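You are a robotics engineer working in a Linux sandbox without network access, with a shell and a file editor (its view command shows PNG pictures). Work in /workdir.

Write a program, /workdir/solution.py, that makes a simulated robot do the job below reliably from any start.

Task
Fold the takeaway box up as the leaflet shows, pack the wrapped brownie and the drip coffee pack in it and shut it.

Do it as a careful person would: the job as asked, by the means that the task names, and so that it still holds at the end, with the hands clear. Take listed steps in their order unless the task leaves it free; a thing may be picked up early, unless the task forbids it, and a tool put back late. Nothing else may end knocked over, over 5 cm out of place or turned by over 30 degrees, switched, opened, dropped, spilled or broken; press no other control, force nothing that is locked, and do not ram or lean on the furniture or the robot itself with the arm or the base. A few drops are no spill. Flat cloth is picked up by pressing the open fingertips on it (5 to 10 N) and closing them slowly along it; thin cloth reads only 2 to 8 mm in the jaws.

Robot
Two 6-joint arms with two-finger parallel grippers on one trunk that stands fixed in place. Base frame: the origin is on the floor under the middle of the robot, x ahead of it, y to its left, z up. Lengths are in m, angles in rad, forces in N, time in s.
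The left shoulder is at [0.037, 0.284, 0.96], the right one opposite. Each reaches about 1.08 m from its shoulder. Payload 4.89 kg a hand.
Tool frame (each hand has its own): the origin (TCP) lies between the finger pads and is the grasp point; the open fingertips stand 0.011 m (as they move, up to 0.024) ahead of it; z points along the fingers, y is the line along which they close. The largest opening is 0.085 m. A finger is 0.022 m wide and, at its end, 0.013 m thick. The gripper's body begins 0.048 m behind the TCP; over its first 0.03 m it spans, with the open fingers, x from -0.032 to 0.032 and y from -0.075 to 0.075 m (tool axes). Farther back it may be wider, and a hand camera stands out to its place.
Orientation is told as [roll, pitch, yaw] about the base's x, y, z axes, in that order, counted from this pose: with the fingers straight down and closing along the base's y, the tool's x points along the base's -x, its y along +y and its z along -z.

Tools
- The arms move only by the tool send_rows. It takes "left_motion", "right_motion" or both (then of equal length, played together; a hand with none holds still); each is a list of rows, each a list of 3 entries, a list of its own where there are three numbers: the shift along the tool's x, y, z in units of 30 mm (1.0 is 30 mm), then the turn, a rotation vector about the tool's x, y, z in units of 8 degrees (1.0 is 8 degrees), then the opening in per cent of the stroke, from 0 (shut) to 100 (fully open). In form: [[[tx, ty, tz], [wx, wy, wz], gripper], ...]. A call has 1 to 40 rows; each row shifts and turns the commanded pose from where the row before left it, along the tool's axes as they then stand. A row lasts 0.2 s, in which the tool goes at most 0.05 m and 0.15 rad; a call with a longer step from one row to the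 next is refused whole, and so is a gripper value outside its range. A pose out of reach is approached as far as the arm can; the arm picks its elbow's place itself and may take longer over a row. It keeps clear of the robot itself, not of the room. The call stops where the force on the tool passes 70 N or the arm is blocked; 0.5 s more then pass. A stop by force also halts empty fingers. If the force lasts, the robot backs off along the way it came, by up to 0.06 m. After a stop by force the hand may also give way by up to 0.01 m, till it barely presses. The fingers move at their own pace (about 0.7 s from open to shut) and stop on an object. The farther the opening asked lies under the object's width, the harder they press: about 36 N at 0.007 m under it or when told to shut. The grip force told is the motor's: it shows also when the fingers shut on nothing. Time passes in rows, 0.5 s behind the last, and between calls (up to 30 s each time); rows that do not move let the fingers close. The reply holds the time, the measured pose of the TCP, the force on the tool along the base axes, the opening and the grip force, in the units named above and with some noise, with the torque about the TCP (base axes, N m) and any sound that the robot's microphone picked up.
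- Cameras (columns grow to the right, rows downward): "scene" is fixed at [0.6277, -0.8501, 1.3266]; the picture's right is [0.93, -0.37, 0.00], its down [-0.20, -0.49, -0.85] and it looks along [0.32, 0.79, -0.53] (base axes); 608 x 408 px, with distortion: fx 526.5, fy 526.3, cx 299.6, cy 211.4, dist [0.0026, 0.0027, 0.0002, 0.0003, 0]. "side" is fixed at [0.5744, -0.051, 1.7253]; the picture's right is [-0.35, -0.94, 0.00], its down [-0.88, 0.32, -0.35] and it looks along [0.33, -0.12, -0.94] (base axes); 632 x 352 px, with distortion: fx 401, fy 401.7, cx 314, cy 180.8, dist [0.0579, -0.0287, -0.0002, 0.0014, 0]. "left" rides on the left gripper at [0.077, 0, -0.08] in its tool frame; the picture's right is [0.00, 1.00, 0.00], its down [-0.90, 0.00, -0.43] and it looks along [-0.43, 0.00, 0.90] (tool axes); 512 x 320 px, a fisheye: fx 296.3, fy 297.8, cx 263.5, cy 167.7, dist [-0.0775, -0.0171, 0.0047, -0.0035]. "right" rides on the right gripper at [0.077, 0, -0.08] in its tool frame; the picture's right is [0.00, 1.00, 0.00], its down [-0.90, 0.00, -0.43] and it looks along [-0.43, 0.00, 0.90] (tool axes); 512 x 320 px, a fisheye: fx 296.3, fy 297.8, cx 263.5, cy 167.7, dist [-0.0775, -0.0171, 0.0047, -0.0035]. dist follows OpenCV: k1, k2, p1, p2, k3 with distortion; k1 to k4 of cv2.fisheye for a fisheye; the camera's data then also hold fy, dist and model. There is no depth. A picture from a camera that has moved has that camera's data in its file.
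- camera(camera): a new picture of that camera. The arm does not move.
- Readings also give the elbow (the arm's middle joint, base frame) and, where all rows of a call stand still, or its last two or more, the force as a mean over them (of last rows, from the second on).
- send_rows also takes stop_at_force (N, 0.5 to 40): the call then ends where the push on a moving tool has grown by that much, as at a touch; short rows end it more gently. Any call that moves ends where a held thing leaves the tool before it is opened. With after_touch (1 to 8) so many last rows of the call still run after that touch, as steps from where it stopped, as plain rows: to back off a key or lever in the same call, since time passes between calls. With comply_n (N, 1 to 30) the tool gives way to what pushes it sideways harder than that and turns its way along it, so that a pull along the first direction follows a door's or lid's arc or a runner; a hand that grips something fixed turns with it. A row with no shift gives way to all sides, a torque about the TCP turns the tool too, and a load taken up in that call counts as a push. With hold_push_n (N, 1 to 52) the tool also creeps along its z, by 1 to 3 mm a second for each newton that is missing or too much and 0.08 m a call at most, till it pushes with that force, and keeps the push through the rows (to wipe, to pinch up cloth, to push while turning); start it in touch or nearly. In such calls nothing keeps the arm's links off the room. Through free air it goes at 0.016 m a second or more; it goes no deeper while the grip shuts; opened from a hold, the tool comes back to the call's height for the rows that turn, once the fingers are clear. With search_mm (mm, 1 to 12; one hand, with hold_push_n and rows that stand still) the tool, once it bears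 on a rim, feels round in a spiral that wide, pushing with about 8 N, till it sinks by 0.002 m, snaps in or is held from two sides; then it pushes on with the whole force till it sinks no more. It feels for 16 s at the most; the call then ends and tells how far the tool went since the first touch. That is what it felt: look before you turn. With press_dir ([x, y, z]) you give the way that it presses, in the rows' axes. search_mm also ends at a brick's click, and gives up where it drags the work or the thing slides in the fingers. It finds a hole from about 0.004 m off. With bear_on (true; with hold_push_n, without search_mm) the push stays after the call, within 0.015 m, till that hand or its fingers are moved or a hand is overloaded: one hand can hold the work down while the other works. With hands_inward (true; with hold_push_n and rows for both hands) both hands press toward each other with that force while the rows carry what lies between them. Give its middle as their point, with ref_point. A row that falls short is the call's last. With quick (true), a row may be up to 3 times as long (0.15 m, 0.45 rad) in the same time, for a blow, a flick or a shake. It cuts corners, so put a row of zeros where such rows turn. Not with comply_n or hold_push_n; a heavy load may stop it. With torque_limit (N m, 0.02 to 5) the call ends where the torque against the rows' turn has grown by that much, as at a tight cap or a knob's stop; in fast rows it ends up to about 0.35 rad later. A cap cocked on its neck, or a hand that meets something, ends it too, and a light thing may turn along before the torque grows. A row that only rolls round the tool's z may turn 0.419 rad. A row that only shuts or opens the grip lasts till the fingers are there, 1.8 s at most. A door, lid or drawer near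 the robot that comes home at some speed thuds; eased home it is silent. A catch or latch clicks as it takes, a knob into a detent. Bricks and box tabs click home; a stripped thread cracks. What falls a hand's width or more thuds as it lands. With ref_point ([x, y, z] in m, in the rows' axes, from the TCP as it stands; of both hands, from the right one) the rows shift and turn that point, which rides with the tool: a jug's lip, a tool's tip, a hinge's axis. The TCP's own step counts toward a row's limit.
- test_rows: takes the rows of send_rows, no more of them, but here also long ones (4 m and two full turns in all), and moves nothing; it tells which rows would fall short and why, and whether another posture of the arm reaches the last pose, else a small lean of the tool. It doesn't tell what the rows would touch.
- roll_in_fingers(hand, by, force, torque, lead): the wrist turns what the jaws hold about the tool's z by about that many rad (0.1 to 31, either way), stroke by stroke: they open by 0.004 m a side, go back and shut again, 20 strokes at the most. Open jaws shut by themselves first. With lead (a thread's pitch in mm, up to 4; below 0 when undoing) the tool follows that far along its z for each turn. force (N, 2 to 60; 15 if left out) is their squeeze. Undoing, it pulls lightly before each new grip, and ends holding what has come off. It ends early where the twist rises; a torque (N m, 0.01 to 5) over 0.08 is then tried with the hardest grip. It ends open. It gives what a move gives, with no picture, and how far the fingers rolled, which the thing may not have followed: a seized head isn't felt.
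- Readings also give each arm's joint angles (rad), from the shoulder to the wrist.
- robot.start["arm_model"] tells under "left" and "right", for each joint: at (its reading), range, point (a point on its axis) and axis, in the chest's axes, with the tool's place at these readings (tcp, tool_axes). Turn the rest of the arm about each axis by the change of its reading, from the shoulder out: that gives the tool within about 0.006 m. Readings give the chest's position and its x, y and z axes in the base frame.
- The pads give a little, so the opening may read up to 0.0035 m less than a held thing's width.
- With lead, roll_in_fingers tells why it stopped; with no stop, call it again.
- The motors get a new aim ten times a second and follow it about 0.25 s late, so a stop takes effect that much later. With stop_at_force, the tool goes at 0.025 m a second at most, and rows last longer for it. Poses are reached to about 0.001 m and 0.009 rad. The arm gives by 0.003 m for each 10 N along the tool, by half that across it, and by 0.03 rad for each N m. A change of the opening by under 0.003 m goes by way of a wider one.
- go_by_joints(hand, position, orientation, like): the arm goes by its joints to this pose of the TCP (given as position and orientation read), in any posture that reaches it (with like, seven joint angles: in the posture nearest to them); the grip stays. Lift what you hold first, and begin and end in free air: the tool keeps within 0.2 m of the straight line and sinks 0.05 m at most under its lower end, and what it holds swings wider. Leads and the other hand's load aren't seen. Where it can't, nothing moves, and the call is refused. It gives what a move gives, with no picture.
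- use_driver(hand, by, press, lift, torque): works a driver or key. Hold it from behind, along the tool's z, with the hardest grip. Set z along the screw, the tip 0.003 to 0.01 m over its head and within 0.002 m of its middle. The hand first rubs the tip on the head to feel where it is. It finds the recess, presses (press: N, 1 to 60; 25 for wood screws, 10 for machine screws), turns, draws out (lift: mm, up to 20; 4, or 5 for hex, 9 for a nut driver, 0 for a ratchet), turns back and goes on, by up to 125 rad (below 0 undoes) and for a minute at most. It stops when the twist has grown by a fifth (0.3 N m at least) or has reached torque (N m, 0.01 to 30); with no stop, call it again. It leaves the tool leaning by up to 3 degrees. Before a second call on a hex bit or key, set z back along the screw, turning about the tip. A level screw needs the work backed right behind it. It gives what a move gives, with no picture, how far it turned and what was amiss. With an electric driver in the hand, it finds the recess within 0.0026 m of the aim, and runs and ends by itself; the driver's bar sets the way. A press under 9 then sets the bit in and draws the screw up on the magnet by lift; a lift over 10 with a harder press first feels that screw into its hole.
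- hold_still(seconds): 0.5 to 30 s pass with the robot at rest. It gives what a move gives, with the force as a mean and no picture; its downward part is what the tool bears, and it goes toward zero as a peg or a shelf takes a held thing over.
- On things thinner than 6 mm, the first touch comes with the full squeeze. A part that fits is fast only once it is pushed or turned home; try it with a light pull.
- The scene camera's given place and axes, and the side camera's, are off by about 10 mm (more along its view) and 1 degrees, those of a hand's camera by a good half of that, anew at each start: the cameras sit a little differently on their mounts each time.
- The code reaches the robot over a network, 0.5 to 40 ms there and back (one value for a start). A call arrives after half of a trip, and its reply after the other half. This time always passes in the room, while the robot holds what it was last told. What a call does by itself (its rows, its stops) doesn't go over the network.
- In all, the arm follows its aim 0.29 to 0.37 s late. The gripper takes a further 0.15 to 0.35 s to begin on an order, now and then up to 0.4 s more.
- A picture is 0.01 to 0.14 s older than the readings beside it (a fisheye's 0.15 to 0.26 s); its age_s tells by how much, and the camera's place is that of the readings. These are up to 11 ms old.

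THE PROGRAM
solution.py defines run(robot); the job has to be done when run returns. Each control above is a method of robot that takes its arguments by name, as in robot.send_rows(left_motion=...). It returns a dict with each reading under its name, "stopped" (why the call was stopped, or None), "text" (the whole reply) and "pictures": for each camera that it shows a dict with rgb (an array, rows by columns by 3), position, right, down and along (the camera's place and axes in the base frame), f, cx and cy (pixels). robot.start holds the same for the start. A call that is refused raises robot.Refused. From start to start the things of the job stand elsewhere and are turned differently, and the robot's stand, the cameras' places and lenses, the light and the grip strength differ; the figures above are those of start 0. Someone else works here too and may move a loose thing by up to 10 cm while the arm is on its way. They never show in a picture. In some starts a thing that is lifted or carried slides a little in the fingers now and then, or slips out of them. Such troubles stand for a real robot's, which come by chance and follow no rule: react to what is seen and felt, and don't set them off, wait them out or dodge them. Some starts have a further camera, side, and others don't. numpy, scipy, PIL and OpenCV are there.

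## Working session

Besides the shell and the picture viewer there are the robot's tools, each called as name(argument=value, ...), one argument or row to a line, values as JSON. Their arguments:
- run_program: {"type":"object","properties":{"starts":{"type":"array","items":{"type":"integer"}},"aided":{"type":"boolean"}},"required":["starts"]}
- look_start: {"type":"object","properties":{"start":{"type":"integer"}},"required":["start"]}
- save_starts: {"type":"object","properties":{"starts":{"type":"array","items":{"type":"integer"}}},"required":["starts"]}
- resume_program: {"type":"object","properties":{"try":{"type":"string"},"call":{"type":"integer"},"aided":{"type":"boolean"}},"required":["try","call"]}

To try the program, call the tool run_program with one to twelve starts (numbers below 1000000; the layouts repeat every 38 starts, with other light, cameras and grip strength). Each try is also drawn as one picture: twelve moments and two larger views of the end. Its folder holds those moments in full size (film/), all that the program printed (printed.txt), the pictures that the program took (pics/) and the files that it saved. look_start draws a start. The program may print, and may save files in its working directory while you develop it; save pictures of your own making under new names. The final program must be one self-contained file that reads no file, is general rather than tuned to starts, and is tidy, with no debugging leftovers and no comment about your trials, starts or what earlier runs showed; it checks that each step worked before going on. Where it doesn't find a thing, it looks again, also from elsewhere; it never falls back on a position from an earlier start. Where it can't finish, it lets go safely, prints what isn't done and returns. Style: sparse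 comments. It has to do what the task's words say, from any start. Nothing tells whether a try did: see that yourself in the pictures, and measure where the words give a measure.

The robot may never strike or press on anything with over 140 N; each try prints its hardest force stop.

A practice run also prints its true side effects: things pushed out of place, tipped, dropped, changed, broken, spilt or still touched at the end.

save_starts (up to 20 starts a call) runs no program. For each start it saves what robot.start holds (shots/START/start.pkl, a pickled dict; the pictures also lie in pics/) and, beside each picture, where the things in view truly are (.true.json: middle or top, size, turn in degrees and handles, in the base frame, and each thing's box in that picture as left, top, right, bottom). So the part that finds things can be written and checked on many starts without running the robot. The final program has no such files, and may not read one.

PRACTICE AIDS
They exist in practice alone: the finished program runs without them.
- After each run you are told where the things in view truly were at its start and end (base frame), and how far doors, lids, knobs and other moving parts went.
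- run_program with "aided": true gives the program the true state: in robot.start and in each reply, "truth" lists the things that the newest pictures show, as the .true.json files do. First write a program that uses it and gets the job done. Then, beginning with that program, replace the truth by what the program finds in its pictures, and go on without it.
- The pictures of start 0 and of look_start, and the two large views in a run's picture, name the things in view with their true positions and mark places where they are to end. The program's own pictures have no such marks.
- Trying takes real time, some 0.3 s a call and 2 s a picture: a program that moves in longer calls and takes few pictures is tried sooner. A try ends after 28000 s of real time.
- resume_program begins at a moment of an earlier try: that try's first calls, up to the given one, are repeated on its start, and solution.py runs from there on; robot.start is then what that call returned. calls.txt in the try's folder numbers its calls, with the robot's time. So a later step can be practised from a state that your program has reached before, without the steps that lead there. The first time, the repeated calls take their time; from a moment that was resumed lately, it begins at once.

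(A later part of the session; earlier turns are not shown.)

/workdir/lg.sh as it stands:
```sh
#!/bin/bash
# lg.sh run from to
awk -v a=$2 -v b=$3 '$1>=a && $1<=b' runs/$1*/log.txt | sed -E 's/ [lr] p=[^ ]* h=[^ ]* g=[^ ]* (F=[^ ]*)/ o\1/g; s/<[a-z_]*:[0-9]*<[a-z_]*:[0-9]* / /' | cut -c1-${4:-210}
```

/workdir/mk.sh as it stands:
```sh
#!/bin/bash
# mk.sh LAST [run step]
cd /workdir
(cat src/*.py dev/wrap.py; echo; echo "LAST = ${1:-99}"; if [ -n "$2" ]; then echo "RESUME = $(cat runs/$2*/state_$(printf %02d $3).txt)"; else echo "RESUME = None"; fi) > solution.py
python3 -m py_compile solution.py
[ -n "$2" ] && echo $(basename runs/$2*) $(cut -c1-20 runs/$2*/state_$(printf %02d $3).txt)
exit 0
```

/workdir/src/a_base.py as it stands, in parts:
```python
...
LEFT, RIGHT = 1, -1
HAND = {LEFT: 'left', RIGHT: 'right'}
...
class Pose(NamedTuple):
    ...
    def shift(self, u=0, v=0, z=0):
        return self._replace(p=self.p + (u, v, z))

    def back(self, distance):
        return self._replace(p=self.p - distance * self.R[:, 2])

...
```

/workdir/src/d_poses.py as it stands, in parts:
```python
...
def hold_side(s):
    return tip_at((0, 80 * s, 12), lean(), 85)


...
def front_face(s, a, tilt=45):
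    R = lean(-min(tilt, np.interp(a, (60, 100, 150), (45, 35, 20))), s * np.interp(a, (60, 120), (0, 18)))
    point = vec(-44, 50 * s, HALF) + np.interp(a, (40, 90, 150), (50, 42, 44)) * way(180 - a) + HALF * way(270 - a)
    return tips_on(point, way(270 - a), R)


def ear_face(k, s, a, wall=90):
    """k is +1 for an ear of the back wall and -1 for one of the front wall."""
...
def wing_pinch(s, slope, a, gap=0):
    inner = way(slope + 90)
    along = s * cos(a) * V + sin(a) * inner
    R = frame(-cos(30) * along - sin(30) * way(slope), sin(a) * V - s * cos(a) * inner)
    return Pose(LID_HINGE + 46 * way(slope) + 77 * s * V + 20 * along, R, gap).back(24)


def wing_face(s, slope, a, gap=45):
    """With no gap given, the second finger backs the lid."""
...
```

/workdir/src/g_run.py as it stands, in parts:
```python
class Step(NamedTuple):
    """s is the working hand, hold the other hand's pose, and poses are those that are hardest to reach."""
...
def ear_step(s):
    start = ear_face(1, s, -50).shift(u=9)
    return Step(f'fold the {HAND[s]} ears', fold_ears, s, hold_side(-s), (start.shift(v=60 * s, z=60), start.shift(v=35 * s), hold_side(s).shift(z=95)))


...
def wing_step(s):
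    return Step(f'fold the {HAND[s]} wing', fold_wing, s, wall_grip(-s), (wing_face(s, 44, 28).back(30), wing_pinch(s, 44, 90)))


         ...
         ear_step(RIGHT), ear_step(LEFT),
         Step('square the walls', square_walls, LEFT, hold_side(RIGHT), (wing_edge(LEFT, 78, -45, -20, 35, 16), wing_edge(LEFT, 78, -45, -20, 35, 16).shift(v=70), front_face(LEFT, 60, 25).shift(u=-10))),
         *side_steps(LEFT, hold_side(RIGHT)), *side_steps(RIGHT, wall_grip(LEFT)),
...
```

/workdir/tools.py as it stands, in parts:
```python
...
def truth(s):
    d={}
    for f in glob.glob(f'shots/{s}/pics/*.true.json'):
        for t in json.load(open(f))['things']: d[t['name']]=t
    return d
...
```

```bash
cd /workdir; cat src/b_vision.py; cat dev/dry2.py; cat dev/scan7.py; ls runs | tail -8
```

```text
HALF = 1.5
SIZES = {'coffee': (95, 48, 16), 'brownie': (75, 46, 17)}
GRIP_TILTS = {'coffee': 28, 'brownie': 18}
HAND_BODY = (((-60, 45), (-46, 46), (-200, -45)), ((-55, 55), (-55, 55), (-290, -190)), ((30, 100), (-26, 26), (-130, -72)))


def mirrored(*half):
    return [*half, *[(u, -v) for u, v in reversed(half)]]


def slab(outline, height):
    return vec(*[(*point, z) for z in (0, height) for point in outline])


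def make_panels():
    """Each panel's parent, crease direction and corners in the flat blank; the first lies on its crease."""
    panels = {'floor': (None, U, mirrored((-44, 88), (44, 88))),
              'front': ('floor', V, mirrored((-44, 86.5), (-102.3, 86.5))),
              'back': ('floor', -V, mirrored((44, 86.5), (102, 86.5))),
              'lid': ('back', -V, mirrored((102, 78), (186.5, 78))),
              'flap': ('lid', -V, mirrored((186.5, 73), (222, 73), (233, 66), (238, 53)))}
    ear = vec((46.5, 85), (100.5, 85), (100, 101), (84, 125.5), (46.5, 125.5))
    for s in HAND:
        for key, parent, outline in (
                (('ear', -1, s), 'front', ear * (-1, 1)), (('ear', 1, s), 'back', ear),
                (('outer', s), 'floor', vec((-45.5, 88), (45.5, 88), (45.5, 146.3), (-45.5, 146.3))),
                (('top', s), ('outer', s), vec((-42, 146.3), (42, 146.3), (42, 153), (-42, 153))),
                (('inner', s), ('top', s), vec((-41.5, 153), (41.5, 153), (38.5, 209.5), (-38.5, 209.5))),
                (('wing', s), 'lid', vec((104, 77), (179, 77), (163, 127), (150, 125), (128, 113), (111, 95)))):
            panels[key] = (parent, s * U, outline * (1, s))
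    return {key: (parent, axis, slab(outline, 2 * HALF)) for key, (parent, axis, outline) in panels.items()}


PANELS = make_panels()


def placing(state):
    return turn(Z, state['yaw']), vec(state['x'], state['y'], state['z'])


def box_shape(state):
    frames, solids = {None: placing(state)}, []
    for key, (parent, axis, corners) in PANELS.items():
        R, origin = frames[parent]
        if state.get(key):
            pivot, fold = corners[0] + HALF * Z, turn(axis, state[key])
            R, origin = R @ fold, origin + R @ (pivot - fold @ pivot)
        frames[key] = R, origin
        solids.append(corners @ R.T + origin)
    return solids


def item_shape(state):
    (length, width, height), (R, origin) = state['size'], placing(state)
    return [slab(mirrored((-length / 2, width / 2), (length / 2, width / 2)), height) @ R.T + origin]


def sample(image, points):
    points = points.astype(np.float32)
    return cv2.remap(image, points[..., 0], points[..., 1], cv2.INTER_LINEAR)


def fill(image, points, value=1):
    cv2.fillConvexPoly(image, cv2.convexHull(np.int32(np.clip(points, -2000, 2000) * 16)), value, shift=4)


class Picture:
    """An undistorted picture. Its layer `pale` is +1 on card and packs, -1 on wood and 0 where it cannot tell."""

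    def __init__(self, camera, data, mounts, hands):
        self.camera, self.f = camera, data['f']
        self.place = 1000 * vec(*data['position']), vec(data['right'], data['down'], data['along'])
        self.mount(mounts)
        fisheye = data.get('model') == 'fisheye'
        size = np.int32(vec(*data['rgb'].shape[1::-1]) * (1.55 if fisheye else 1))
        self.centre = size / 2
        lens = vec((self.f, 0, data['cx']), (0, data.get('fy', self.f), data['cy']), (0, 0, 1))
        ideal = vec((self.f, 0, self.centre[0]), (0, self.f, self.centre[1]), (0, 0, 1))
        maps = (cv2.fisheye if fisheye else cv2).initUndistortRectifyMap(
            lens, vec(*data.get('dist', [0] * 4)), np.eye(3), ideal, tuple(size.tolist()), cv2.CV_32FC1)
        rgb = cv2.remap(cv2.GaussianBlur(np.float32(data['rgb']), (0, 0), 0.6), *maps, cv2.INTER_LINEAR)
        self.red, self.green, blue = cv2.split(rgb + 3)
        self.ratio = np.minimum(blue / self.red, 1)
        self.known = cv2.erode(np.float32(rgb.sum(2) > 25), np.ones((3, 3)))
        for s, hand in hands.items():
            self.hide(hand, HAND[s] == camera)
        warmth = self.red - blue
        wood = np.median(np.append(warmth[self.ratio < 0.35], 100))
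        self.pale = self.known * np.float32(np.clip(np.minimum((self.ratio - 0.45) / 0.08, (0.75 - warmth / wood) / 0.1), -1, 1))

    def mount(self, values):
        """Corrects the camera's place, axes and blur by the values known for it."""
        if (self.camera, 0) in values or not hasattr(self, 'eye'):
            error, (eye, axes) = vec(*[values.get((self.camera, i), 0) for i in range(7)]), self.place
            self.eye, self.axes, self.blur = eye + error[:3] @ axes, turn(error[3:6], 1) @ axes, error[6]

    def hide(self, hand, own):
        half, tip = hand.gap / 2, tip_length(hand.gap)
        blocks = [((-x, x), side * vec(*y), z) for side in HAND for x, y, z in (
            (15, (half - 4, half + 17), (tip - 45, tip + 4)), (17, (half, half + 37), (-45, tip - 27)), (22, (0, 78), (-80, -38)))]
        for block in blocks + ([] if own else list(HAND_BODY)):
            corners = hand.p + vec(*product(*block)) @ hand.R.T
            if ((corners - self.eye) @ self.axes[2]).max() > 20:
                fill(self.known, self.project(corners), 0)

    def project(self, points):
        local = (points - self.eye) @ self.axes.T
        return self.centre + self.f * local[..., :2] / np.maximum(local[..., 2:], 5)

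    def outline(self, solids):
        mask = np.zeros_like(self.pale)
        for solid in solids:
            fill(mask, self.project(solid))
        return mask

    def edges(self, solids, reach):
        """Pairs points of the silhouette with the nearest steps from wood to something paler."""
        corners, rows, first = self.project(np.vstack(solids)), [], 0
        for solid in solids:
            hull = first + cv2.convexHull(np.float32(corners[first:first + len(solid)]), returnPoints=False)[:, 0]
            for i, j in zip(hull, np.roll(hull, -1)):
                count = min(int(np.linalg.norm(corners[j] - corners[i]) / 5), 100)
                rows += [(i, j, (n + 0.5) / count) for n in range(count)]
            first += len(solid)
        i, j, t = vec(*rows or [(0, 1, 0)]).T
        blend = np.eye(first)[np.int32(i)] * (1 - t[:, None]) + np.eye(first)[np.int32(j)] * t[:, None]
        points, normals = self.project(blend @ np.vstack(solids)), unit(corners[np.int32(j)] - corners[np.int32(i)])[:, ::-1] * (1, -1)
        offsets = np.arange(-reach - 3, reach + 3.1, 0.5)
        lines = points[:, None] + offsets[:, None] * normals[:, None]
        ratio, pale = sample(self.ratio, lines), sample(self.pale, lines)
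        step = (ratio[:, 4:-8] - ratio[:, 8:-4]) * (pale[:, :-12] > 0) * (pale[:, 12:] < 0)
        best = np.argmax(step * np.exp(-(offsets[6:-6] / reach) ** 2), axis=1)
        near = step * (np.abs(np.arange(step.shape[1]) - best[:, None]) < 4)
        weights = np.maximum(near - near.max(1, keepdims=True) / 2, 1e-9)
        found = points + normals * (weights @ offsets[6:-6] / weights.sum(1))[:, None]
        outside = points[:, None] + vec((2,), (4,)) * normals[:, None]
        visible = (sample(self.outline(solids), outside).max(1) < 0.5) & (np.abs(pale[:, [2 * reach, -2 * reach - 1]]).min(1) > 0.2)
        keep = visible & (near.max(1) > 0.07)
        return blend[keep], normals[keep], found[keep], visible.sum()


def refine(pictures, shape, state, spreads, reaches=(12, 8, 5, 3)):
    """Fits the values named in spreads. Returns the new state and each picture's share of silhouette that fits."""
    keys, scales = list(spreads), vec(*spreads.values())
    start, x = vec(*[state.get(key, 0) for key in keys]), np.zeros(len(keys))

    def trial(x):
        values = state | dict(zip(keys, start + x * scales))
        for picture in pictures:
            picture.mount(values)
        return values

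    def misfits(x):
        corners = np.vstack(shape(trial(x)))
        return [((picture.project(blend @ corners) - found) * normals).sum(1) + picture.blur
                for picture, (blend, normals, found, _) in zip(pictures, pairs)]

    for reach in reaches:
        solids = shape(trial(x))
        pairs = [picture.edges(solids, reach) for picture in pictures]
        misfit = np.concatenate(misfits(x))
        slopes = np.column_stack([np.concatenate(misfits(x + 0.01 * e)) - misfit for e in np.eye(len(x))]) / 0.01
        change = np.zeros(len(x))
        for width in reach * vec(1, 0.6, 0.4, 0.3, 0.3):
            weighted = slopes.T / (1 + ((misfit + slopes @ change) / width) ** 2) ** 2 / 2
            change = -np.linalg.solve(weighted @ slopes + np.eye(len(x)), weighted @ misfit + x)
        x = x + change
    return trial(x), [(np.abs(misfit) < 1.5).sum() / (pair[3] + 10) for misfit, pair in zip(misfits(x), pairs)]


def scan(pictures, shape, state, ranges, cost=0):
    """Tries a grid of values for the one whose silhouette covers most card and least wood."""
    def merit(values):
        solids = shape(state | values)
        return (sum(np.vdot(picture.outline(solids), picture.pale) for picture in pictures)
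                - cost * sum(abs(value - state[key]) for key, value in values.items()))
    return state | max((dict(zip(ranges, values)) for values in product(*ranges.values())), key=merit)


def ground(centre, radius, z, cell):
    steps = np.arange(-radius, radius + 1, cell)
    return np.stack(np.broadcast_arrays(centre[0] + steps, centre[1] + steps[:, None], z), axis=-1)


def search(layers, shape, state, grids, yaws):
    """Finds where the shape, seen from above, lies on the layers with a rim of wood around it."""
    cell, best = grids[0][0, 1, 0] - grids[0][0, 0, 0], (-np.inf, None)
    plans = [sum(sample(layer, picture.project(grid)) for picture, layer in layers) for grid in grids]
    for yaw in yaws:
        solids = shape(state | {'x': 0, 'y': 0, 'z': 0, 'yaw': yaw})
        radius = int(np.abs(np.vstack(solids)).max() / cell) + 6
        inside = np.zeros((2 * radius + 1,) * 2, np.float32)
        for solid in solids:
            fill(inside, solid[:, :2] / cell + radius)
        rim = cv2.dilate(inside, np.ones((9, 9))) - cv2.dilate(inside, np.ones((3, 3)))
        for grid, plan in zip(grids, plans):
            match = np.minimum(*[cv2.filter2D(plan, -1, kernel, borderType=cv2.BORDER_CONSTANT)
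                                 for kernel in (inside / inside.sum(), -rim / rim.sum())])
            if match.max() > best[0]:
                best = match.max(), state | dict(zip('xyz', grid.reshape(-1, 3)[match.argmax()]), yaw=yaw)
    return best


"""Kinematic dry run in the world frame with real stationing."""
import sys,time; sys.path[:0]=['/workdir','/workdir/dev']
import dry
from dry import *
import tools
def table(n):
    b=tools.truth(n)['takeaway box']; yaw=45 if n in (1,4) else 0; O=np.array(b['centre'])*1e3-(219 if n==8 else 138)*heading(yaw)
    return dict(x=O[0],y=O[1],z=748,yaw=yaw),dict(x=b['centre'][0]*1e3,y=b['centre'][1]*1e3,z=748,yaw=wrap(b['yaw']+90))
class WJ(DJ):
    strain,vantage,station=Job.strain,Job.vantage,Job.station
    def slide(j,s,goal,f):
        super().slide(s,goal,f); ax,o=placing(j.table); j.notes.append(f"{j.robot.tag[:14]}:{np.round((placing(j.box)[1]-o)@ax).astype(int)[:2].tolist()},{j.box['yaw']-j.table['yaw']:.0f}")
def world(n,pack_too=False):
    m=Mock(); j=WJ(m); j.table,b=table(n); j.settle(j.box|b); j.notes=[]
    for s in HAND: m.P[s]=j.arms.aims[s]=(lambda P:Pose(turn(Z,j.table['yaw'])@P.p+j.arms.origin+68*heading(b['yaw']),turn(Z,j.table['yaw'])@P.R,85))(camera_pose(vec(-170,210*s,250),(-40,20*s,0)))
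    j.arms.last=m.rep()
    for i,st in enumerate(STEPS):
        m.tag=st.words
        if i and not st.words.startswith('pack'): do_step(j,i)
    return m,j
if __name__=='__main__':
  for n in map(int,sys.argv[1:]):
    t=time.time(); m,j=world(n); L=m.log
    print('start',n,f'{time.time()-t:.0f}s',' '.join(j.notes))
    W={s:(vec(*[x[1][s].p for x in L]),vec(*[x[1][s].R[:,2] for x in L])) for s in HAND}
    st=np.max([S.strain(s,*W[s],j.table) for s in HAND],0); c=clearance(*[skeleton(s,*W[s]) for s in HAND]); cl=np.min(list(c.values()),0); seen={}
    for i,x in enumerate(L):
        if st[i]>1.2 or cl[i]<30:
            o=seen.setdefault((x[0],x[3],x[2]),[0,999,None]); o[0]=max(o[0],st[i])
            if cl[i]<o[1]: o[1:]=cl[i],min(c,key=lambda k:c[k][i])
    for k,o in seen.items(): print('    ',*k,f'strain {o[0]:.1f} clear {o[1]:.0f}',o[2])
from dry import *
import tools
m=dry()
G=vec(*product(range(70,160,21),range(-160,161,40),range(-50,41,10)))
def table(n):
    b=tools.truth(n)['takeaway box']; yaw=45 if n in (1,4) else 0; O=np.array(b['centre'])*1e3-(219 if n==8 else 138)*heading(yaw)
    return dict(x=O[0],y=O[1],z=748,yaw=yaw)
TT=[table(n) for n in (1,4,0,8,6)]
for what,*_ in STEPS[2:]:
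    L=[x for x in m.log if x[0]==what]
    L=[x for i,x in enumerate(L) if (i%3==0 or i+1==len(L) or L[i+1][3]!=x[3])]
    if not L: continue
    cs=[]; line=''
    for T in TT:
        ax,O=placing(T); C=O+(G*(1,1,0))@ax.T; Q=Rotation.from_rotvec(np.outer(G[:,2]+T['yaw'],Z),degrees=True).as_matrix(); c=[]
        for _,P,mv,w in L:
            W={s:(s,C+Q@P[s].p,Q@P[s].R[:,2]) for s in HAND}
            c.append(np.max([S.strain(*W[s],T)*(not w.startswith('look')) for s in mv],0)+crowding(*W.values()))
        cs.append(c); c=np.array(c).max(0); line+=f' | {(c<1).sum()} {G[c.argmin()].astype(int)} {c.min():.1f}'
    print(what,line)
    c=np.hstack(cs); best=np.concatenate([np.full(len(G),np.array(x).max(0).min()) for x in cs]); bad=c.max(0)>best+1.5
    while bad.sum()>.005*len(bad):
        K=(c>best+.8)&bad; j=K.sum(1).argmax(); bad&=~K[j]; x=L[j]; s=x[2][0]
        print('     ',K[j].sum(),x[3],s,np.round(x[1][s].p),np.round(x[1][s].R[:,2],2),'other',np.round(x[1][-s].p),flush=True)
065_start2
066_start2
067_start2
068_start16
069_start1
069_start16
069_start2
069_start8
```

```bash
cd /workdir; cat runs/069*/printed.txt | head -150; ls runs/069*
```

```text
== 0 find the blank (call 0)
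#12 t=16 survey at 630,-205,45 err [0.3, -0.9, 0.8, 0.4] cof[4, 2, 0] bro[1, 7, 2] 
table {'x': 535, 'y': -304, 'z': 749, 'yaw': 46} mounts [-4.0, -1.1, 7.4, 0.1, 0.2, 0.5, -0.1, 1.1, -5.6, 3.2, -0.2, -0.3, 0.3, 0.1] ['coffee', 'brownie']
== 1 turn the blank (call 12)
== 2 lift the lid (call 12)
#19 t=30 look 0.86 at 630,-205,45 err [0.7, -0.6, 0.8, 0.3] cof[4, 2, 0] bro[1, 7, 2] 
#24 t=38 look 0.74 at 577,-206,32 err [1.1, -0.6, -0.1, 0.5] cof[4, 2, 0] bro[1, 7, 2] 
#43 t=67 look 0.64 at 574,-207,31 err [0.3, -0.5, -0.1, 0.6] cof[4, 2, 0] bro[1, 7, 2] back=19/19 lid=42/41
== 3 raise the back wall (call 43)
#52 t=80 look 0.63 at 576,-207,31 err [0.6, -0.3, -0.1, 0.8] cof[4, 2, 0] bro[1, 7, 2] back=19/18 lid=41/40
FAILED at call 53 Failed('a hand was stopped: stopped in row 10 (left hand): the force on the tool passed its limit at 106 N (the readings are from after the stop) (hand on the other arm); the commanded pose is now the measured one') ['raise_back:888', 'arrive:395', 'go:392', 'move:386']
real 114 sim 82.7
== 0 find the blank (call 0)
#12 t=16 survey at 801,10,0 err [0.5, 0.2, 2.0, 0.1] cof[3, 0, 0] bro[4, 5, 0] 
table {'x': 666, 'y': 10, 'z': 750, 'yaw': 0} mounts [5.0, 3.3, 2.3, 0.7, -0.3, -0.5, -0.2, 3.7, 9.4, 3.2, -0.1, 0.3, 0.2, -0.2] ['coffee', 'brownie']
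== 1 turn the blank (call 12)
== 2 lift the lid (call 12)
#19 t=30 look 0.85 at 801,10,0 err [0.8, -0.2, 2.0, 0.1] cof[3, 0, 0] bro[4, 5, 0] 
#23 t=36 look 0.71 at 759,11,-11 err [1.0, -0.1, -0.0, 0.2] cof[3, 0, 0] bro[4, 5, 0] 
#41 t=63 look 0.62 at 757,11,-11 err [-0.2, -0.3, -0.0, 0.5] cof[3, 0, 0] bro[4, 5, 0] back=21/22 lid=42/38
== 3 raise the back wall (call 41)
#53 t=96 look 0.68 at 759,10,-12 err [1.5, 0.5, -0.0, 0.3] cof[3, 0, 0] bro[4, 5, 0] back=82/78 lid=-44/-39 eBL=-30/-31 eBR=-29/-31
== 4 raise the front wall (call 53)
#62 t=109 look 0.65 at 757,11,-12 err [0.3, -0.3, -0.0, 0.5] cof[3, 0, 0] bro[4, 5, 0] back=82/78 lid=-45/-39 eBL=-30/-31 eBR=-30/-31
#84 t=147 look 0.85 at 759,10,-10 err [0.2, 0.3, 0.2, 0.8] cof[3, 0, 0] bro[4, 5, 0] front=86/94 back=81/78 lid=-55/-39 eFL=-32/-40 eBL=-30/-31 eFR=0/-38 eBR=-30/?
== 5 fold the right ears (call 84)
#92 t=157 look 0.79 at 756,11,-10 err [0.2, -0.4, 0.2, 0.7] cof[3, 0, 0] bro[4, 5, 0] front=89/94 back=82/78 lid=-46/-39 eFL=-34/-40 eBL=-30/-31 eFR=0/-38 eBR=-30/?
#112 t=205 look 0.84 at 755,10,-10 err [-1.5, -0.8, -0.0, 0.7] cof[3, 0, 0] bro[4, 5, 0] front=84/84 back=81/80 lid=-42/-39 eFL=-38/-40 eBL=-30/-31 eFR=90/? eBR=89/90
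== 6 fold the left ears (call 112)
#121 t=220 look 0.73 at 754,12,-11 err [-0.7, 0.3, -0.0, -0.6] cof[3, 0, 0] bro[4, 5, 0] front=85/84 back=81/80 lid=-42/-40 eFL=-40/-40 eBL=-29/? eFR=90/90 eBR=89/90
#141 t=269 look 0.81 at 754,13,-11 err [-0.2, 0.5, 0.2, -0.7] cof[3, 0, 0] bro[4, 5, 0] front=83/84 back=78/78 lid=-39/-40 eFL=90/90 eBL=89/? eFR=90/90 eBR=89/90
== 7 square the walls (call 141)
#149 t=288 look 0.82 at 754,13,-11 err [-0.1, 0.5, 0.2, -0.7] cof[3, 0, 0] bro[4, 5, 0] front=90/93 back=89/89 lid=-39/-38 eFL=90/90 eBL=88/? eFR=90/90 eBR=89/90
== 8 raise the left side (call 149)
#167 t=324 look 0.83 at 754,11,-11 err [0.1, -0.5, 0.2, 0.3] cof[3, 0, 0] bro[4, 5, 0] front=91/93 back=88/89 lid=-38/-38 eFL=90/? eBL=87/? oL=47/? iL=25/22 eFR=90/90 eBR=89/90
== 9 lock the left side (call 167)
#191 t=365 look 0.79 at 754,13,-11 err [-1.2, 1.0, 0.2, 0.4] cof[3, 0, 0] bro[4, 5, 0] front=91/91 back=88/89 lid=-37/-38 eFL=90/? eBL=87/? oL=89/? tL=85/85 iL=95/94 eFR=90/90 eBR=89/90
FAILED at call 191 Failed('the side wall did not click home') ['lock_side:1019']
real 488 sim 365.0
== 0 find the blank (call 0)
#12 t=16 survey at 751,-40,0 err [0.7, 0.1, 2.2, 0.2] cof[3, 0, 0] bro[0, -1, -2] 
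table {'x': 616, 'y': -40, 'z': 750, 'yaw': 0} mounts [0.2, -0.6, -6.6, -0.3, 0.4, -0.7, -0.1, 3.1, 3.0, 2.7, 0.2, -0.0, 0.4, 0.1] ['coffee', 'brownie']
== 1 turn the blank (call 12)
== 2 lift the lid (call 12)
#19 t=29 look 0.86 at 751,-40,0 err [1.5, -0.1, 2.2, 0.1] cof[3, 0, 0] bro[0, -1, -2] 
#25 t=37 look 0.88 at 730,-41,-6 err [0.8, -0.4, 0.1, -0.3] cof[3, 0, 0] bro[0, -1, -2] 
#44 t=65 look 0.78 at 729,-40,-7 err [0.8, -0.3, 0.1, 0.1] cof[3, 0, 0] bro[0, -1, -2] back=15/15 lid=41/40
== 3 raise the back wall (call 44)
#56 t=101 look 0.77 at 730,-40,-7 err [1.5, 0.4, 0.1, 0.3] cof[3, 0, 0] bro[0, -1, -2] back=80/80 lid=-42/-43 eBL=-32/-45 eBR=-44/-44
== 4 raise the front wall (call 56)
#65 t=113 look 0.77 at 729,-40,-7 err [1.1, 0.1, 0.1, 0.2] cof[3, 0, 0] bro[0, -1, -2] back=80/80 lid=-43/-43 eBL=-32/-45 eBR=-44/-44
#87 t=151 look 0.81 at 731,-40,-5 err [0.1, -0.3, -0.0, 0.6] cof[3, 0, 0] bro[0, -1, -2] front=84/94 back=79/80 lid=-42/-43 eFL=-32/-40 eBL=-32/-45 eBR=-44/-44
== 5 fold the right ears (call 87)
#95 t=161 look 0.78 at 728,-39,-6 err [-0.2, -0.4, -0.0, 0.4] cof[3, 0, 0] bro[0, -1, -2] front=86/94 back=79/80 lid=-43/-43 eFL=-33/-40 eBL=-32/-45 eFR=0/-38 eBR=-44/?
#98 t=166 look 0.79 at 727,-38,-5 err [-0.2, -0.0, -0.0, 0.6] cof[3, 0, 0] bro[0, -1, -2] front=89/94 back=79/80 lid=-43/-44 eFL=-34/-40 eBL=-32/-45 eBR=-44/?
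#105 t=176 look 0.78 at 727,-38,-5 err [0.1, -0.5, -0.0, 0.6] cof[3, 0, 0] bro[0, -1, -2] front=91/94 back=79/80 lid=-43/-44 eFL=-35/-40 eBL=-32/-45 eFR=0/-38 eBR=-45/?
#125 t=224 look 0.84 at 727,-39,-5 err [-0.0, -0.5, 0.1, 0.6] cof[3, 0, 0] bro[0, -1, -2] front=86/85 back=80/81 lid=-43/-44 eFL=-39/-40 eBL=-32/-45 eFR=90/90 eBR=89/?
== 6 fold the left ears (call 125)
#134 t=240 look 0.78 at 726,-38,-6 err [0.5, 0.0, 0.1, 0.4] cof[3, 0, 0] bro[0, -1, -2] front=86/85 back=80/81 lid=-43/-44 eFL=-41/-40 eBL=-42/? eFR=90/90 eBR=89/92
#154 t=288 look 0.82 at 726,-38,-6 err [0.3, 0.3, -0.0, 0.3] cof[3, 0, 0] bro[0, -1, -2] front=86/84 back=81/82 lid=-43/-44 eFL=90/? eBL=90/91 eFR=90/90 eBR=89/92
== 7 square the walls (call 154)
#162 t=307 look 0.83 at 727,-38,-6 err [0.6, 0.4, -0.0, 0.3] cof[3, 0, 0] bro[0, -1, -2] front=90/93 back=93/93 lid=-46/-42 eFL=90/? eBL=89/91 eFR=90/90 eBR=89/92
== 8 raise the left side (call 162)
#180 t=344 look 0.84 at 726,-37,-6 err [0.0, 0.6, -0.0, 0.4] cof[3, 0, 0] bro[0, -1, -2] front=91/93 back=94/93 lid=-49/-42 eFL=90/? eBL=89/? oL=51/? tL=2/? iL=19/20 eFR=90/90 eBR=89/92
== 9 lock the left side (call 180)
#203 t=384 look 0.81 at 726,-36,-5 err [0.1, 0.7, -0.0, -0.1] cof[2, 0, 0] bro[-1, -1, -2] front=92/91 back=91/91 lid=-46/-43 eFL=90/? eBL=89/? oL=89/? tL=85/82 iL=95/? eFR=90/90 eBR=89/92
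== 10 raise the right side (call 203)
#212 t=401 look 0.82 at 728,-37,-5 err [-0.1, -0.3, -0.0, 0.2] cof[2, 0, 0] bro[-1, -1, -2] front=95/91 back=91/91 lid=-49/-43 eFL=90/89 eBL=89/89 oL=92/90 tL=85/82 iL=95/99 eFR=90/90 eBR=88/?
#230 t=437 look 0.83 at 729,-36,-5 err [0.1, -0.4, -0.0, 0.1] cof[2, 0, 0] bro[-1, -1, -2] front=95/91 back=91/91 lid=-49/-43 eFL=90/89 eBL=89/89 oL=92/90 tL=85/82 iL=95/98 eFR=90/? eBR=88/? oR=49/? iR=23/22
== 11 lock the right side (call 230)
#255 t=480 look 0.84 at 729,-36,-5 err [0.3, 0.1, -0.0, 0.0] cof[2, 0, 0] bro[-1, -1, -2] front=94/91 back=90/91 lid=-42/-43 eFL=90/89 eBL=89/89 oL=93/90 tL=85/82 iL=95/98 eFR=90/? eBR=88/? oR=88/? tR=85/82 iR=95/?
== 12 fold the flap (call 255)
#265 t=508 look 0.83 at 729,-37,-5 err [-0.1, 0.4, -0.0, -0.1] cof[2, 0, 0] bro[-1, -1, -2] front=92/91 back=89/91 lid=-45/-49 flap=56/? eFL=90/89 eBL=89/89 oL=92/90 tL=85/82 iL=95/98 eFR=90/? eBR=88/? oR=88/? tR=85/82 iR=95/?
== 13 fold the right wing (call 265)
#281 t=554 look 0.93 at 730,-36,-5 err [0.5, 1.0, -0.0, 0.2] cof[2, 0, 0] bro[-1, -1, -2] front=92/91 back=91/91 lid=-51/-53 flap=57/? eFL=90/89 eBL=89/89 oL=93/90 tL=85/83 iL=95/97 eFR=90/? eBR=88/? oR=88/? tR=85/82 iR=95/? wR=94/93
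== 14 fold the left wing (call 281)
#291 t=570 look 0.83 at 729,-36,-4 err [-0.8, 0.1, -0.0, 0.5] cof[2, 0, 0] bro[-1, -1, -2] front=92/91 back=90/91 lid=-49/-53 flap=57/? eFL=90/? eBL=89/? oL=89/? tL=85/83 iL=95/? eFR=90/89 eBR=88/89 oR=89/90 tR=85/83 iR=95/98 wR=94/93
#296 t=576 look 0.82 at 706,-39,0 err [-0.3, 0.4, -0.0, 0.2] cof[2, 0, 0] bro[-1, -1, -2] front=91/91 back=90/91 lid=-49/-53 flap=57/? eFL=90/? eBL=89/? oL=89/? tL=85/83 iL=95/96 eFR=90/89 eBR=88/89 oR=90/90 tR=85/83 iR=95/98 wR=94/93
#312 t=622 look 0.92 at 705,-40,-0 err [-0.6, -0.7, -0.0, -0.0] cof[2, 0, 0] bro[-1, -1, -2] front=93/91 back=91/90 lid=-52/-53 flap=58/? eFL=90/? eBL=89/? oL=88/? tL=85/83 iL=95/96 wL=95/92 eFR=90/89 eBR=88/89 oR=91/90 tR=85/84 iR=95/97 wR=94/93
== 15 free the tray (call 312)
== 16 pack the coffee (call 316)
grip 47.300000000000004 22.2
grip 47.300000000000004 21.5
#335 t=659 look 0.95 at 704,-39,-0 err [-0.2, 0.1, -0.0, -0.1] bro[-1, -1, -2] front=92/91 back=89/88 lid=-52/-53 flap=59/55 eFL=90/89 eBL=89/? oL=91/? tL=86/83 iL=95/? wL=96/? eFR=90/89 eBR=88/89 oR=88/90 tR=85/84 iR=95/96 wR=93/93
== 17 pack the brownie (call 336)
grip 40.9 2.8
grip 40.9 2.2
#358 t=696 look 0.93 at 704,-39,-0 err [-0.5, 0.3, -0.0, -0.0]  front=91/91 back=89/88 lid=-53/-53 flap=60/55 eFL=90/89 eBL=89/89 oL=89/90 tL=86/83 iL=95/96 wL=95/92 eFR=90/89 eBR=88/? oR=89/? tR=86/84 iR=95/? wR=94/?
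== 18 swing the lid (call 359)
#366 t=711 look 0.92 at 704,-39,0 err [-0.1, 0.1, -0.0, 0.1]  front=91/91 back=89/88 lid=-53/-53 flap=60/55 eFL=90/? eBL=89/? oL=88/? tL=86/83 iL=95/? wL=94/92 eFR=90/90 eBR=88/90 oR=90/90 tR=86/84 iR=95/96 wR=95/93
#372 t=732 look 0.94 at 703,-38,0 err [-1.0, 0.9, -0.0, 0.4]  front=90/91 back=90/91 lid=43/41 flap=54/55 eFL=90/? eBL=89/? oL=89/? tL=86/83 iL=95/? wL=94/92 eFR=90/90 eBR=88/90 oR=92/90 tR=86/84 iR=95/96 wR=95/93
== 19 tuck the flap (call 372)
#387 t=766 look 0.95 at 702,-39,-1 err [0.0, 1.0, -0.0, 0.0]  front=90/88 back=87/88 lid=97/92 flap=79/87 eFL=90/? eBL=89/? oL=89/? tL=86/84 iL=95/? wL=94/92 eFR=90/89 eBR=88/89 oR=89/90 tR=87/84 iR=95/96 wR=95/93
== 20 square the box (call 387)
#394 t=776 look 0.95 at 702,-39,-1 err [0.0, 0.8, -0.0, 0.1]  front=90/88 back=87/88 lid=94/92 flap=80/87 eFL=90/? eBL=89/? oL=89/? tL=86/84 iL=95/? wL=94/92 eFR=90/90 eBR=88/90 oR=90/90 tR=87/84 iR=95/96 wR=95/93
#407 t=799 look 0.95 at 700,-39,-0 err [-0.6, 0.4, -0.0, 0.7]  front=90/? back=90/? lid=89/? flap=88/? eFL=90/89 eBL=89/89 oL=89/90 tL=86/84 iL=95/96 wL=94/92 eFR=90/90 eBR=88/89 oR=89/90 tR=88/84 iR=95/95 wR=95/93
real 1223 sim 798.6
== 0 find the blank (call 0)
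#12 t=16 survey at 833,3,-131 err [-0.1, 1.0, 1.4, -0.1] cof[-1, 1, -2] 
table {'x': 613, 'y': 3, 'z': 749, 'yaw': 0} mounts [-8.6, 3.5, -0.2, -0.3, 0.1, -0.2, 0.1, 7.1, 1.2, 2.9, 0.0, 0.6, -0.3, -0.1] ['coffee']
== 1 turn the blank (call 12)
== 2 lift the lid (call 12)
FAILED at call 18 Failed('a pose is out of reach') ['lift_lid:865', 'hold:777', 'look:1363', 'look:718', 'go:392', 'move:388']
real 50 sim 34.5
runs/069_start1:
calls.txt
film
film.png
log.txt
look_0019.pkl
look_0024.pkl
look_0043.pkl
look_0052.pkl
pics
printed.txt
solution.py
state_00.txt
state_01.txt
state_02.txt
state_03.txt
survey.pkl

runs/069_start16:
calls.txt
film
film.png
log.txt
look_0019.pkl
look_0023.pkl
look_0041.pkl
look_0053.pkl
look_0062.pkl
look_0084.pkl
look_0092.pkl
look_0112.pkl
look_0121.pkl
look_0141.pkl
look_0149.pkl
look_0167.pkl
look_0191.pkl
pics
printed.txt
solution.py
state_00.txt
state_01.txt
state_02.txt
state_03.txt
state_04.txt
state_05.txt
state_06.txt
state_07.txt
state_08.txt
state_09.txt
survey.pkl

runs/069_start2:
calls.txt
film
film.png
log.txt
look_0019.pkl
look_0025.pkl
look_0044.pkl
look_0056.pkl
look_0065.pkl
look_0087.pkl
look_0095.pkl
look_0098.pkl
look_0105.pkl
look_0125.pkl
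look_0134.pkl
look_0154.pkl
look_0162.pkl
look_0180.pkl
look_0203.pkl
look_0212.pkl
look_0230.pkl
look_0255.pkl
look_0265.pkl
look_0281.pkl
look_0291.pkl
look_0296.pkl
look_0312.pkl
look_0335.pkl
look_0358.pkl
look_0366.pkl
look_0372.pkl
look_0387.pkl
look_0394.pkl
look_0407.pkl
pics
printed.txt
solution.py
state_00.txt
state_01.txt
state_02.txt
state_03.txt
state_04.txt
state_05.txt
state_06.txt
state_07.txt
state_08.txt
state_09.txt
state_10.txt
state_11.txt
state_12.txt
state_13.txt
state_14.txt
state_15.txt
state_16.txt
state_17.txt
state_18.txt
state_19.txt
state_20.txt
state_21.txt
survey.pkl

runs/069_start8:
calls.txt
film
film.png
log.txt
pics
printed.txt
solution.py
state_00.txt
state_01.txt
state_02.txt
survey.pkl
```

```bash
cd /workdir; python3 - <<'E'
import re
p='src/g_run.py'; s=open(p).read()
s=s.replace("""    start = ear_face(1, s, -50).shift(u=9)
    return Step(f'fold the {HAND[s]} ears', fold_ears, s, hold_side(-s), (start.shift(v=60 * s, z=60), start.shift(v=35 * s), hold_side(s).shift(z=95)))
""","""    starts = [ear_face(k, s, -50).shift(9 * k, v * s, z) for k in (1, -1) for v, z in ((60, 60), (35, 0))]
    return Step(f'fold the {HAND[s]} ears', fold_ears, s, hold_side(-s), (*starts, hold_side(s).shift(z=95)))
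""")
s=s.replace("front_face(LEFT, 60, 25).shift(u=-10))),","front_face(LEFT, 60, 25).shift(u=-10), front_face(LEFT, 60, 25).shift(-10, 110, 60))),")
s=s.replace("(wing_face(s, 44, 28).back(30), wing_pinch(s, 44, 90)))","(wing_face(s, 44, 28).back(30), wing_pinch(s, 44, 90), wing_pinch(s, 44, 0).shift(-30, 100 * s, 20)))")
open(p,'w').write(s)
E
./mk.sh; python3 dev/dry2.py 1 4 0 8 2 7
```

```text
start 1 16s raise the back:[106, 40],-26 fold the left :[94, 20],-2 square the wal:[82, 40],-8 raise the left:[94, 100],-14 lock the left :[82, 40],-8 lock the right:[106, 40],-26 fold the left :[118, 0],22
     fold the left ears fold_ear:102 (1,) strain 2.6 clear 189 ('hand', 'w2')
     fold the left ears fold_ear:103 (1,) strain 1.9 clear 232 ('hand', 'w2')
     fold the left ears fold_ear:105 (1,) strain 1.4 clear 225 ('hand', 'w2')
     square the walls square_walls:122 (1,) strain 0.0 clear 18 ('hand', 'w2')
     square the walls square_walls:123 (1,) strain 0.0 clear 20 ('hand', 'w2')
     square the walls square_walls:124 (1,) strain 0.0 clear 20 ('hand', 'w2')
     fold the left wing look:29 (1,) strain 0.0 clear 21 ('hand', 'elbow')
start 4 14s lift the lid:[82, 80],-8 raise the back:[106, 160],-26 fold the left :[82, 80],-8 fold the flap:[106, 160],-26 fold the left :[118, 60],22
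     square the walls square_walls:122 (1,) strain 0.0 clear 22 ('hand', 'w2')
     square the walls square_walls:123 (1,) strain 0.0 clear 29 ('hand', 'w2')
     square the walls square_walls:124 (1,) strain 0.0 clear 27 ('hand', 'w2')
start 0 9s lift the lid:[82, 0],-8 fold the left :[94, 40],16
start 8 10s hold the blank:[106, -60],-14 fold the left :[106, -60],4
start 2 10s raise the back:[106, 0],-8 fold the left :[82, 0],-2
start 7 11s lift the lid:[94, 0],-8 fold the left :[94, 0],4
```

```bash
cd /workdir; ./lg.sh 069_start2 314 360 200; grep -c click runs/069_start2/log.txt; grep click runs/069_start2/log.txt | cut -c1-60; python3 - <<'E'
import tools,numpy as np
for n in range(0,38,3):
    t=tools.truth(n)
    print(n,[(k[:12],np.round(np.array(v.get('size',[0]))*1e3,1).tolist()) for k,v in t.items() if 'brownie' in k or 'coffee' in k])
E
ls runs/069_start2/pics | tail -22
```

```text
314 t=625 grip:399 oF=[0,0,0] r* p=[-13,-85,47] h=21.9 g=30.4/0 F=[-1,0,0] tR=84,iR=96,oR=90,eFR=89,eBR=89,front=91,wR=93,back=90,lid=-53,wL=92,tL=83,iL=96  
315 t=627 let_wall:1044<free_tray:1090 oF=[-1,0,0] r* p=[-30,-87,116] h=90.8 g=30.4/0 F=[0,-1,1] tR=84,eFR=89,iR=96,oR=90,wR=93,eBR=89,front=91,lid=-53,back=90,wL=92,tL=83,flap=55  
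316 t=628 free_tray:1091 l* p=[-111,260,150] h=139.0 g=84.4/0 F=[0,0,0] r* p=[-108,-258,150] h=139.0 g=84.6/0 F=[-1,0,0] tR=84,tL=83,eFR=89,eFL=89,oR=90,oL=90,iR=96,iL=96,eBR=89,eBL=89,wR=93,wL=92  
317 t=632 seek:757<pack:1187 oF=[0,0,1] r* p=[116,-210,197] h=184.9 g=84.6/0 F=[0,0,0] wR=93,flap=55,tR=84,tL=83,eBR=89,eFL=89,oL=90,oR=90,iR=96,iL=96,lid=-53,eBL=89  
319 t=634 approach:1141<pack:1191 oF=[0,0,0] r* p=[167,-220,64] h=45.8 g=74.9/0 F=[0,1,1] wR=93,eBR=89,tR=84,oR=90,iR=96,tL=83,eFL=89,oL=90,eFR=89,flap=55,lid=-53  
320 t=635 approach:1141<pack:1191 oF=[0,0,0] r* p=[167,-218,64] h=46.1 g=74.9/0 F=[0,0,0] wR=93,eBR=89,tR=84,oR=90,iR=96,tL=83,eFL=89,oL=90,eFR=89,flap=55,lid=-53  
322 t=636 pack:1192 oF=[0,0,0] r* p=[166,-219,50] h=31.7 g=74.9/0 F=[0,0,1] wR=93,eBR=89,oR=90,tR=84,iR=96,tL=83,eFL=89,eFR=89,oL=90,lid=-53,iL=96  
323 t=637 pack:1193 oF=[0,0,0] r* p=[166,-217,25] h=7.4 g=74.9/0 F=[0,-1,0] wR=93,eBR=89,oR=90,iR=96,tR=84,tL=83,eFL=89,eFR=89,oL=90,iL=96,lid=-53  
324 t=640 grip:399<pack:1195 oF=[0,0,0] r* p=[166,-217,25] h=1.6 g=47.3/22 F=[0,0,0] wR=93,eBR=89,oR=90,iR=96,tR=84,tL=83,eFL=89,eFR=89,oL=90,iL=96,lid=-53  
325 t=646 pack:1201 oF=[0,0,-1] r* p=[1,-15,106] h=84.3 g=47.3/21 F=[0,0,0] lid=-53,tR=84,back=90,wR=93,front=91,iR=96,oR=90,eBR=89,eFR=89,tL=83,wL=92,flap=55  
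326 t=647 pack:1201 oF=[1,-1,0] r* p=[0,-16,105] h=84.1 g=47.3/22 F=[0,0,0] lid=-53,tR=84,back=90,wR=93,front=91,iR=96,oR=90,eBR=89,eFR=89,tL=83,wL=92,flap=55  
328 t=649 pack:1204 oF=[0,0,0] r* p=[-1,-14,69] h=47.4 g=47.3/22 F=[0,1,0] front=91,back=90,tR=84,iR=96,lid=-53,oR=90,eFR=89,eBR=89,wR=93,tL=83,iL=96,oL=90  
329 t=651 grip:399<pack:1206 oF=[1,1,0] r* p=[-1,-14,69] h=48.2 g=52.4/0 F=[1,0,1] back=88,front=91,tR=84,iR=96,lid=-53,oR=90,eBR=89,eFR=89,wR=93,tL=83,iL=96,oL=90  
330 t=652 pack:1207 oF=[0,0,0] r* p=[0,-14,74] h=53.5 g=52.4/0 F=[0,-1,-1] back=88,front=91,tR=84,iR=96,lid=-53,oR=90,eBR=89,eFR=89,wR=93,tL=83,iL=96,oL=90  
331 t=654 grip:399<pack:1208 oF=[0,1,0] r* p=[0,-14,74] h=50.6 g=30.2/0 F=[1,0,1] back=88,front=91,tR=84,iR=96,lid=-53,oR=90,eBR=89,eFR=89,wR=93,tL=83,iL=96,oL=90  
332 t=656 pack:1209 oF=[-1,0,0] r* p=[-1,-12,164] h=140.9 g=30.2/0 F=[0,-1,-1] wR=93,lid=-53,flap=55,tR=84,wL=92,back=88,front=91,tL=83,iR=96,oR=90,eBR=89,eFR=89  
334 t=659 look:718 oF=[0,0,1] r* p=[-28,-148,194] h=158.3 g=84.7/0 F=[1,0,0] tR=84,wR=93,oR=90,eFR=89,iR=96,eBR=89,flap=55,lid=-53,front=91,tL=83,eFL=89,back=88  
336 t=661 pack:1213 oF=[-1,0,0] r* p=[-108,-262,151] h=139.5 g=84.7/0 F=[0,0,0] tL=83,tR=84,eFL=89,eFR=89,oL=90,oR=90,iL=96,iR=96,eBL=89,eBR=89,wL=92,wR=93  
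337 t=664 seek:757<pack:1187 l* p=[66,290,204] h=191.2 g=84.4/0 F=[0,1,0] oF=[0,0,0] tR=84,eFR=89,oR=90,wL=92,iR=96,eBR=89,tL=83,wR=93,eBL=89,oL=90,iL=96,eFL=89  
339 t=667 approach:1141<pack:1191 l* p=[144,312,64] h=47.0 g=74.8/0 F=[0,0,0] oF=[0,0,0] tR=84,eFR=89,oR=90,iR=96,wL=92,eBR=89,eBL=89,wR=93,oL=90,tL=83,iL=96,eFL=89  
340 t=668 approach:1141<pack:1191 l* p=[145,312,66] h=49.1 g=74.8/0 F=[-1,0,0] oF=[0,0,0] tR=84,eFR=89,oR=90,iR=96,wL=92,eBR=89,eBL=89,wR=93,oL=90,tL=83,iL=96,eFL=89  
342 t=669 approach:1141<pack:1191 l* p=[148,296,66] h=48.5 g=74.8/0 F=[0,0,-1] oF=[1,1,0] tR=84,eFR=89,oR=90,wL=92,iR=96,eBL=89,eBR=89,oL=90,tL=83,wR=93,iL=96,eFL=89  
343 t=670 approach:1141<pack:1191 l* p=[149,297,66] h=48.7 g=74.8/0 F=[1,0,0] oF=[0,0,0] tR=84,eFR=89,oR=90,wL=92,iR=96,eBL=89,eBR=89,wR=93,oL=90,tL=83,iL=96,eFL=89  
345 t=671 pack:1192 l* p=[147,297,51] h=34.2 g=74.8/0 F=[0,-1,1] oF=[1,0,0] tR=84,eFR=89,oR=90,iR=96,wL=92,eBL=89,eBR=89,oL=90,tL=83,wR=93,iL=96,eFL=89  
346 t=673 pack:1193 l* p=[148,301,26] h=8.6 g=74.8/0 F=[0,0,0] oF=[1,0,0] tR=84,eFR=89,oR=90,iR=96,eBL=89,wL=92,eBR=89,oL=90,wR=93,tL=83,iL=96,eFL=89  
347 t=675 grip:399<pack:1195 l* p=[148,301,25] h=0.4 g=40.9/3 F=[0,0,1] oF=[0,0,0] tR=84,eFR=89,oR=90,iR=96,eBL=89,wL=92,eBR=89,oL=90,wR=93,tL=83,iL=96,eFL=89  
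348 t=682 pack:1201 l* p=[-2,14,104] h=81.6 g=40.9/2 F=[-1,0,0] oF=[0,0,-1] tL=83,lid=-53,front=91,back=88,wL=92,iL=96,oL=90,eFL=89,eBL=89,tR=84,wR=93,iR=96  
349 t=683 pack:1201 l* p=[-1,14,105] h=82.6 g=40.9/2 F=[0,0,-1] oF=[0,0,1] tL=83,lid=-53,front=91,back=88,wL=92,iL=96,oL=90,eBL=89,eFL=89,tR=84,wR=93,flap=55  
351 t=686 pack:1204 l* p=[-1,15,69] h=46.5 g=40.9/2 F=[0,0,0] oF=[0,0,0] front=91,back=88,tL=83,iL=96,oL=90,lid=-53,eFL=89,eBL=89,wL=92,tR=84,iR=96,oR=90  
352 t=688 grip:399<pack:1206 l* p=[-1,15,69] h=47.8 g=49.6/0 F=[1,-1,0] oF=[0,1,0] front=91,back=88,tL=83,iL=96,oL=90,lid=-53,eFL=89,eBL=89,wL=92,tR=84,iR=96,oR=90  
353 t=689 pack:1207 l* p=[0,13,74] h=53.2 g=49.9/0 F=[1,0,0] oF=[1,0,0] back=88,front=91,tL=83,iL=96,lid=-53,oL=90,eBL=89,eFL=89,wL=92,tR=84,iR=96,oR=90  
354 t=691 grip:399<pack:1208 l* p=[0,13,74] h=50.7 g=29.7/0 F=[0,0,0] oF=[0,0,0] back=88,front=91,tL=83,iL=96,lid=-53,oL=90,eBL=89,eFL=89,wL=92,tR=84,iR=96,oR=90  
355 t=692 pack:1209 l* p=[2,14,164] h=140.3 g=29.7/0 F=[1,0,0] oF=[1,0,0] wL=92,lid=-53,flap=55,tL=83,wR=93,back=88,front=91,tR=84,iL=96,oL=90,eBL=89,eFL=89  
357 t=696 look:718 l* p=[-27,150,194] h=158.0 g=84.9/0 F=[0,0,-1] oF=[0,0,0] tL=83,wL=92,oL=90,eFL=89,iL=96,eBL=89,flap=55,lid=-53,front=91,tR=84,eFR=89,back=88  
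359 t=698 pack:1213 l* p=[-111,261,150] h=138.7 g=84.9/0 F=[0,-1,1] oF=[0,0,0] tR=84,tL=83,eFR=89,eFL=89,oR=90,oL=90,iR=96,iL=96,eBR=89,eBL=89,wR=93,wL=92  
360 t=702 hold:771<swing_lid:1218 oF=[0,0,0] r* p=[-3,-102,90] h=63.9 g=0.0/27 F=[0,0,0] tR=84,oR=90,iR=96,eFR=89,eBR=89,wR=93,front=91,back=88,lid=-53,flap=55,tL=83,wL=92  
2
198 t=377 lock_side:1012 l* p=[0,85,39] h=14.7 g=9.1/33 F=[-
250 t=474 lock_side:1012 l p=[-13,85,46] h=20.2 g=9.8/34 F=[
0 [('wrapped brow', [75.0, 46.0, 17.0]), ('drip coffee ', [95.0, 48.0, 16.0])]
3 [('wrapped brow', [75.0, 46.0, 17.0]), ('drip coffee ', [95.0, 48.0, 16.0])]
6 [('wrapped brow', [75.0, 46.0, 17.0]), ('drip coffee ', [95.0, 48.0, 16.0])]
9 [('wrapped brow', [75.0, 46.0, 17.0]), ('drip coffee ', [95.0, 48.0, 16.0])]
12 [('wrapped brow', [75.0, 46.0, 17.0]), ('drip coffee ', [95.0, 48.0, 16.0])]
15 [('wrapped brow', [75.0, 46.0, 17.0]), ('drip coffee ', [95.0, 48.0, 16.0])]
18 [('wrapped brow', [75.0, 46.0, 17.0]), ('drip coffee ', [95.0, 48.0, 16.0])]
21 [('wrapped brow', [75.0, 46.0, 17.0]), ('drip coffee ', [95.0, 48.0, 16.0])]
24 [('wrapped brow', [75.0, 46.0, 17.0]), ('drip coffee ', [95.0, 48.0, 16.0])]
27 [('wrapped brow', [75.0, 46.0, 17.0]), ('drip coffee ', [95.0, 48.0, 16.0])]
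30 [('wrapped brow', [75.0, 46.0, 17.0]), ('drip coffee ', [95.0, 48.0, 16.0])]
33 [('wrapped brow', [75.0, 46.0, 17.0]), ('drip coffee ', [95.0, 48.0, 16.0])]
36 [('wrapped brow', [75.0, 46.0, 17.0]), ('drip coffee ', [95.0, 48.0, 16.0])]
385_left.json
385_left.png
388_left.json
388_left.png
391_left.json
391_left.png
398_left.json
398_left.png
404_left.json
404_left.png
406_left.json
406_left.png
415_left.json
415_left.png
421_left.json
421_left.png
437_left.json
437_left.png
444_left.json
444_left.png
458_left.json
458_left.png
```

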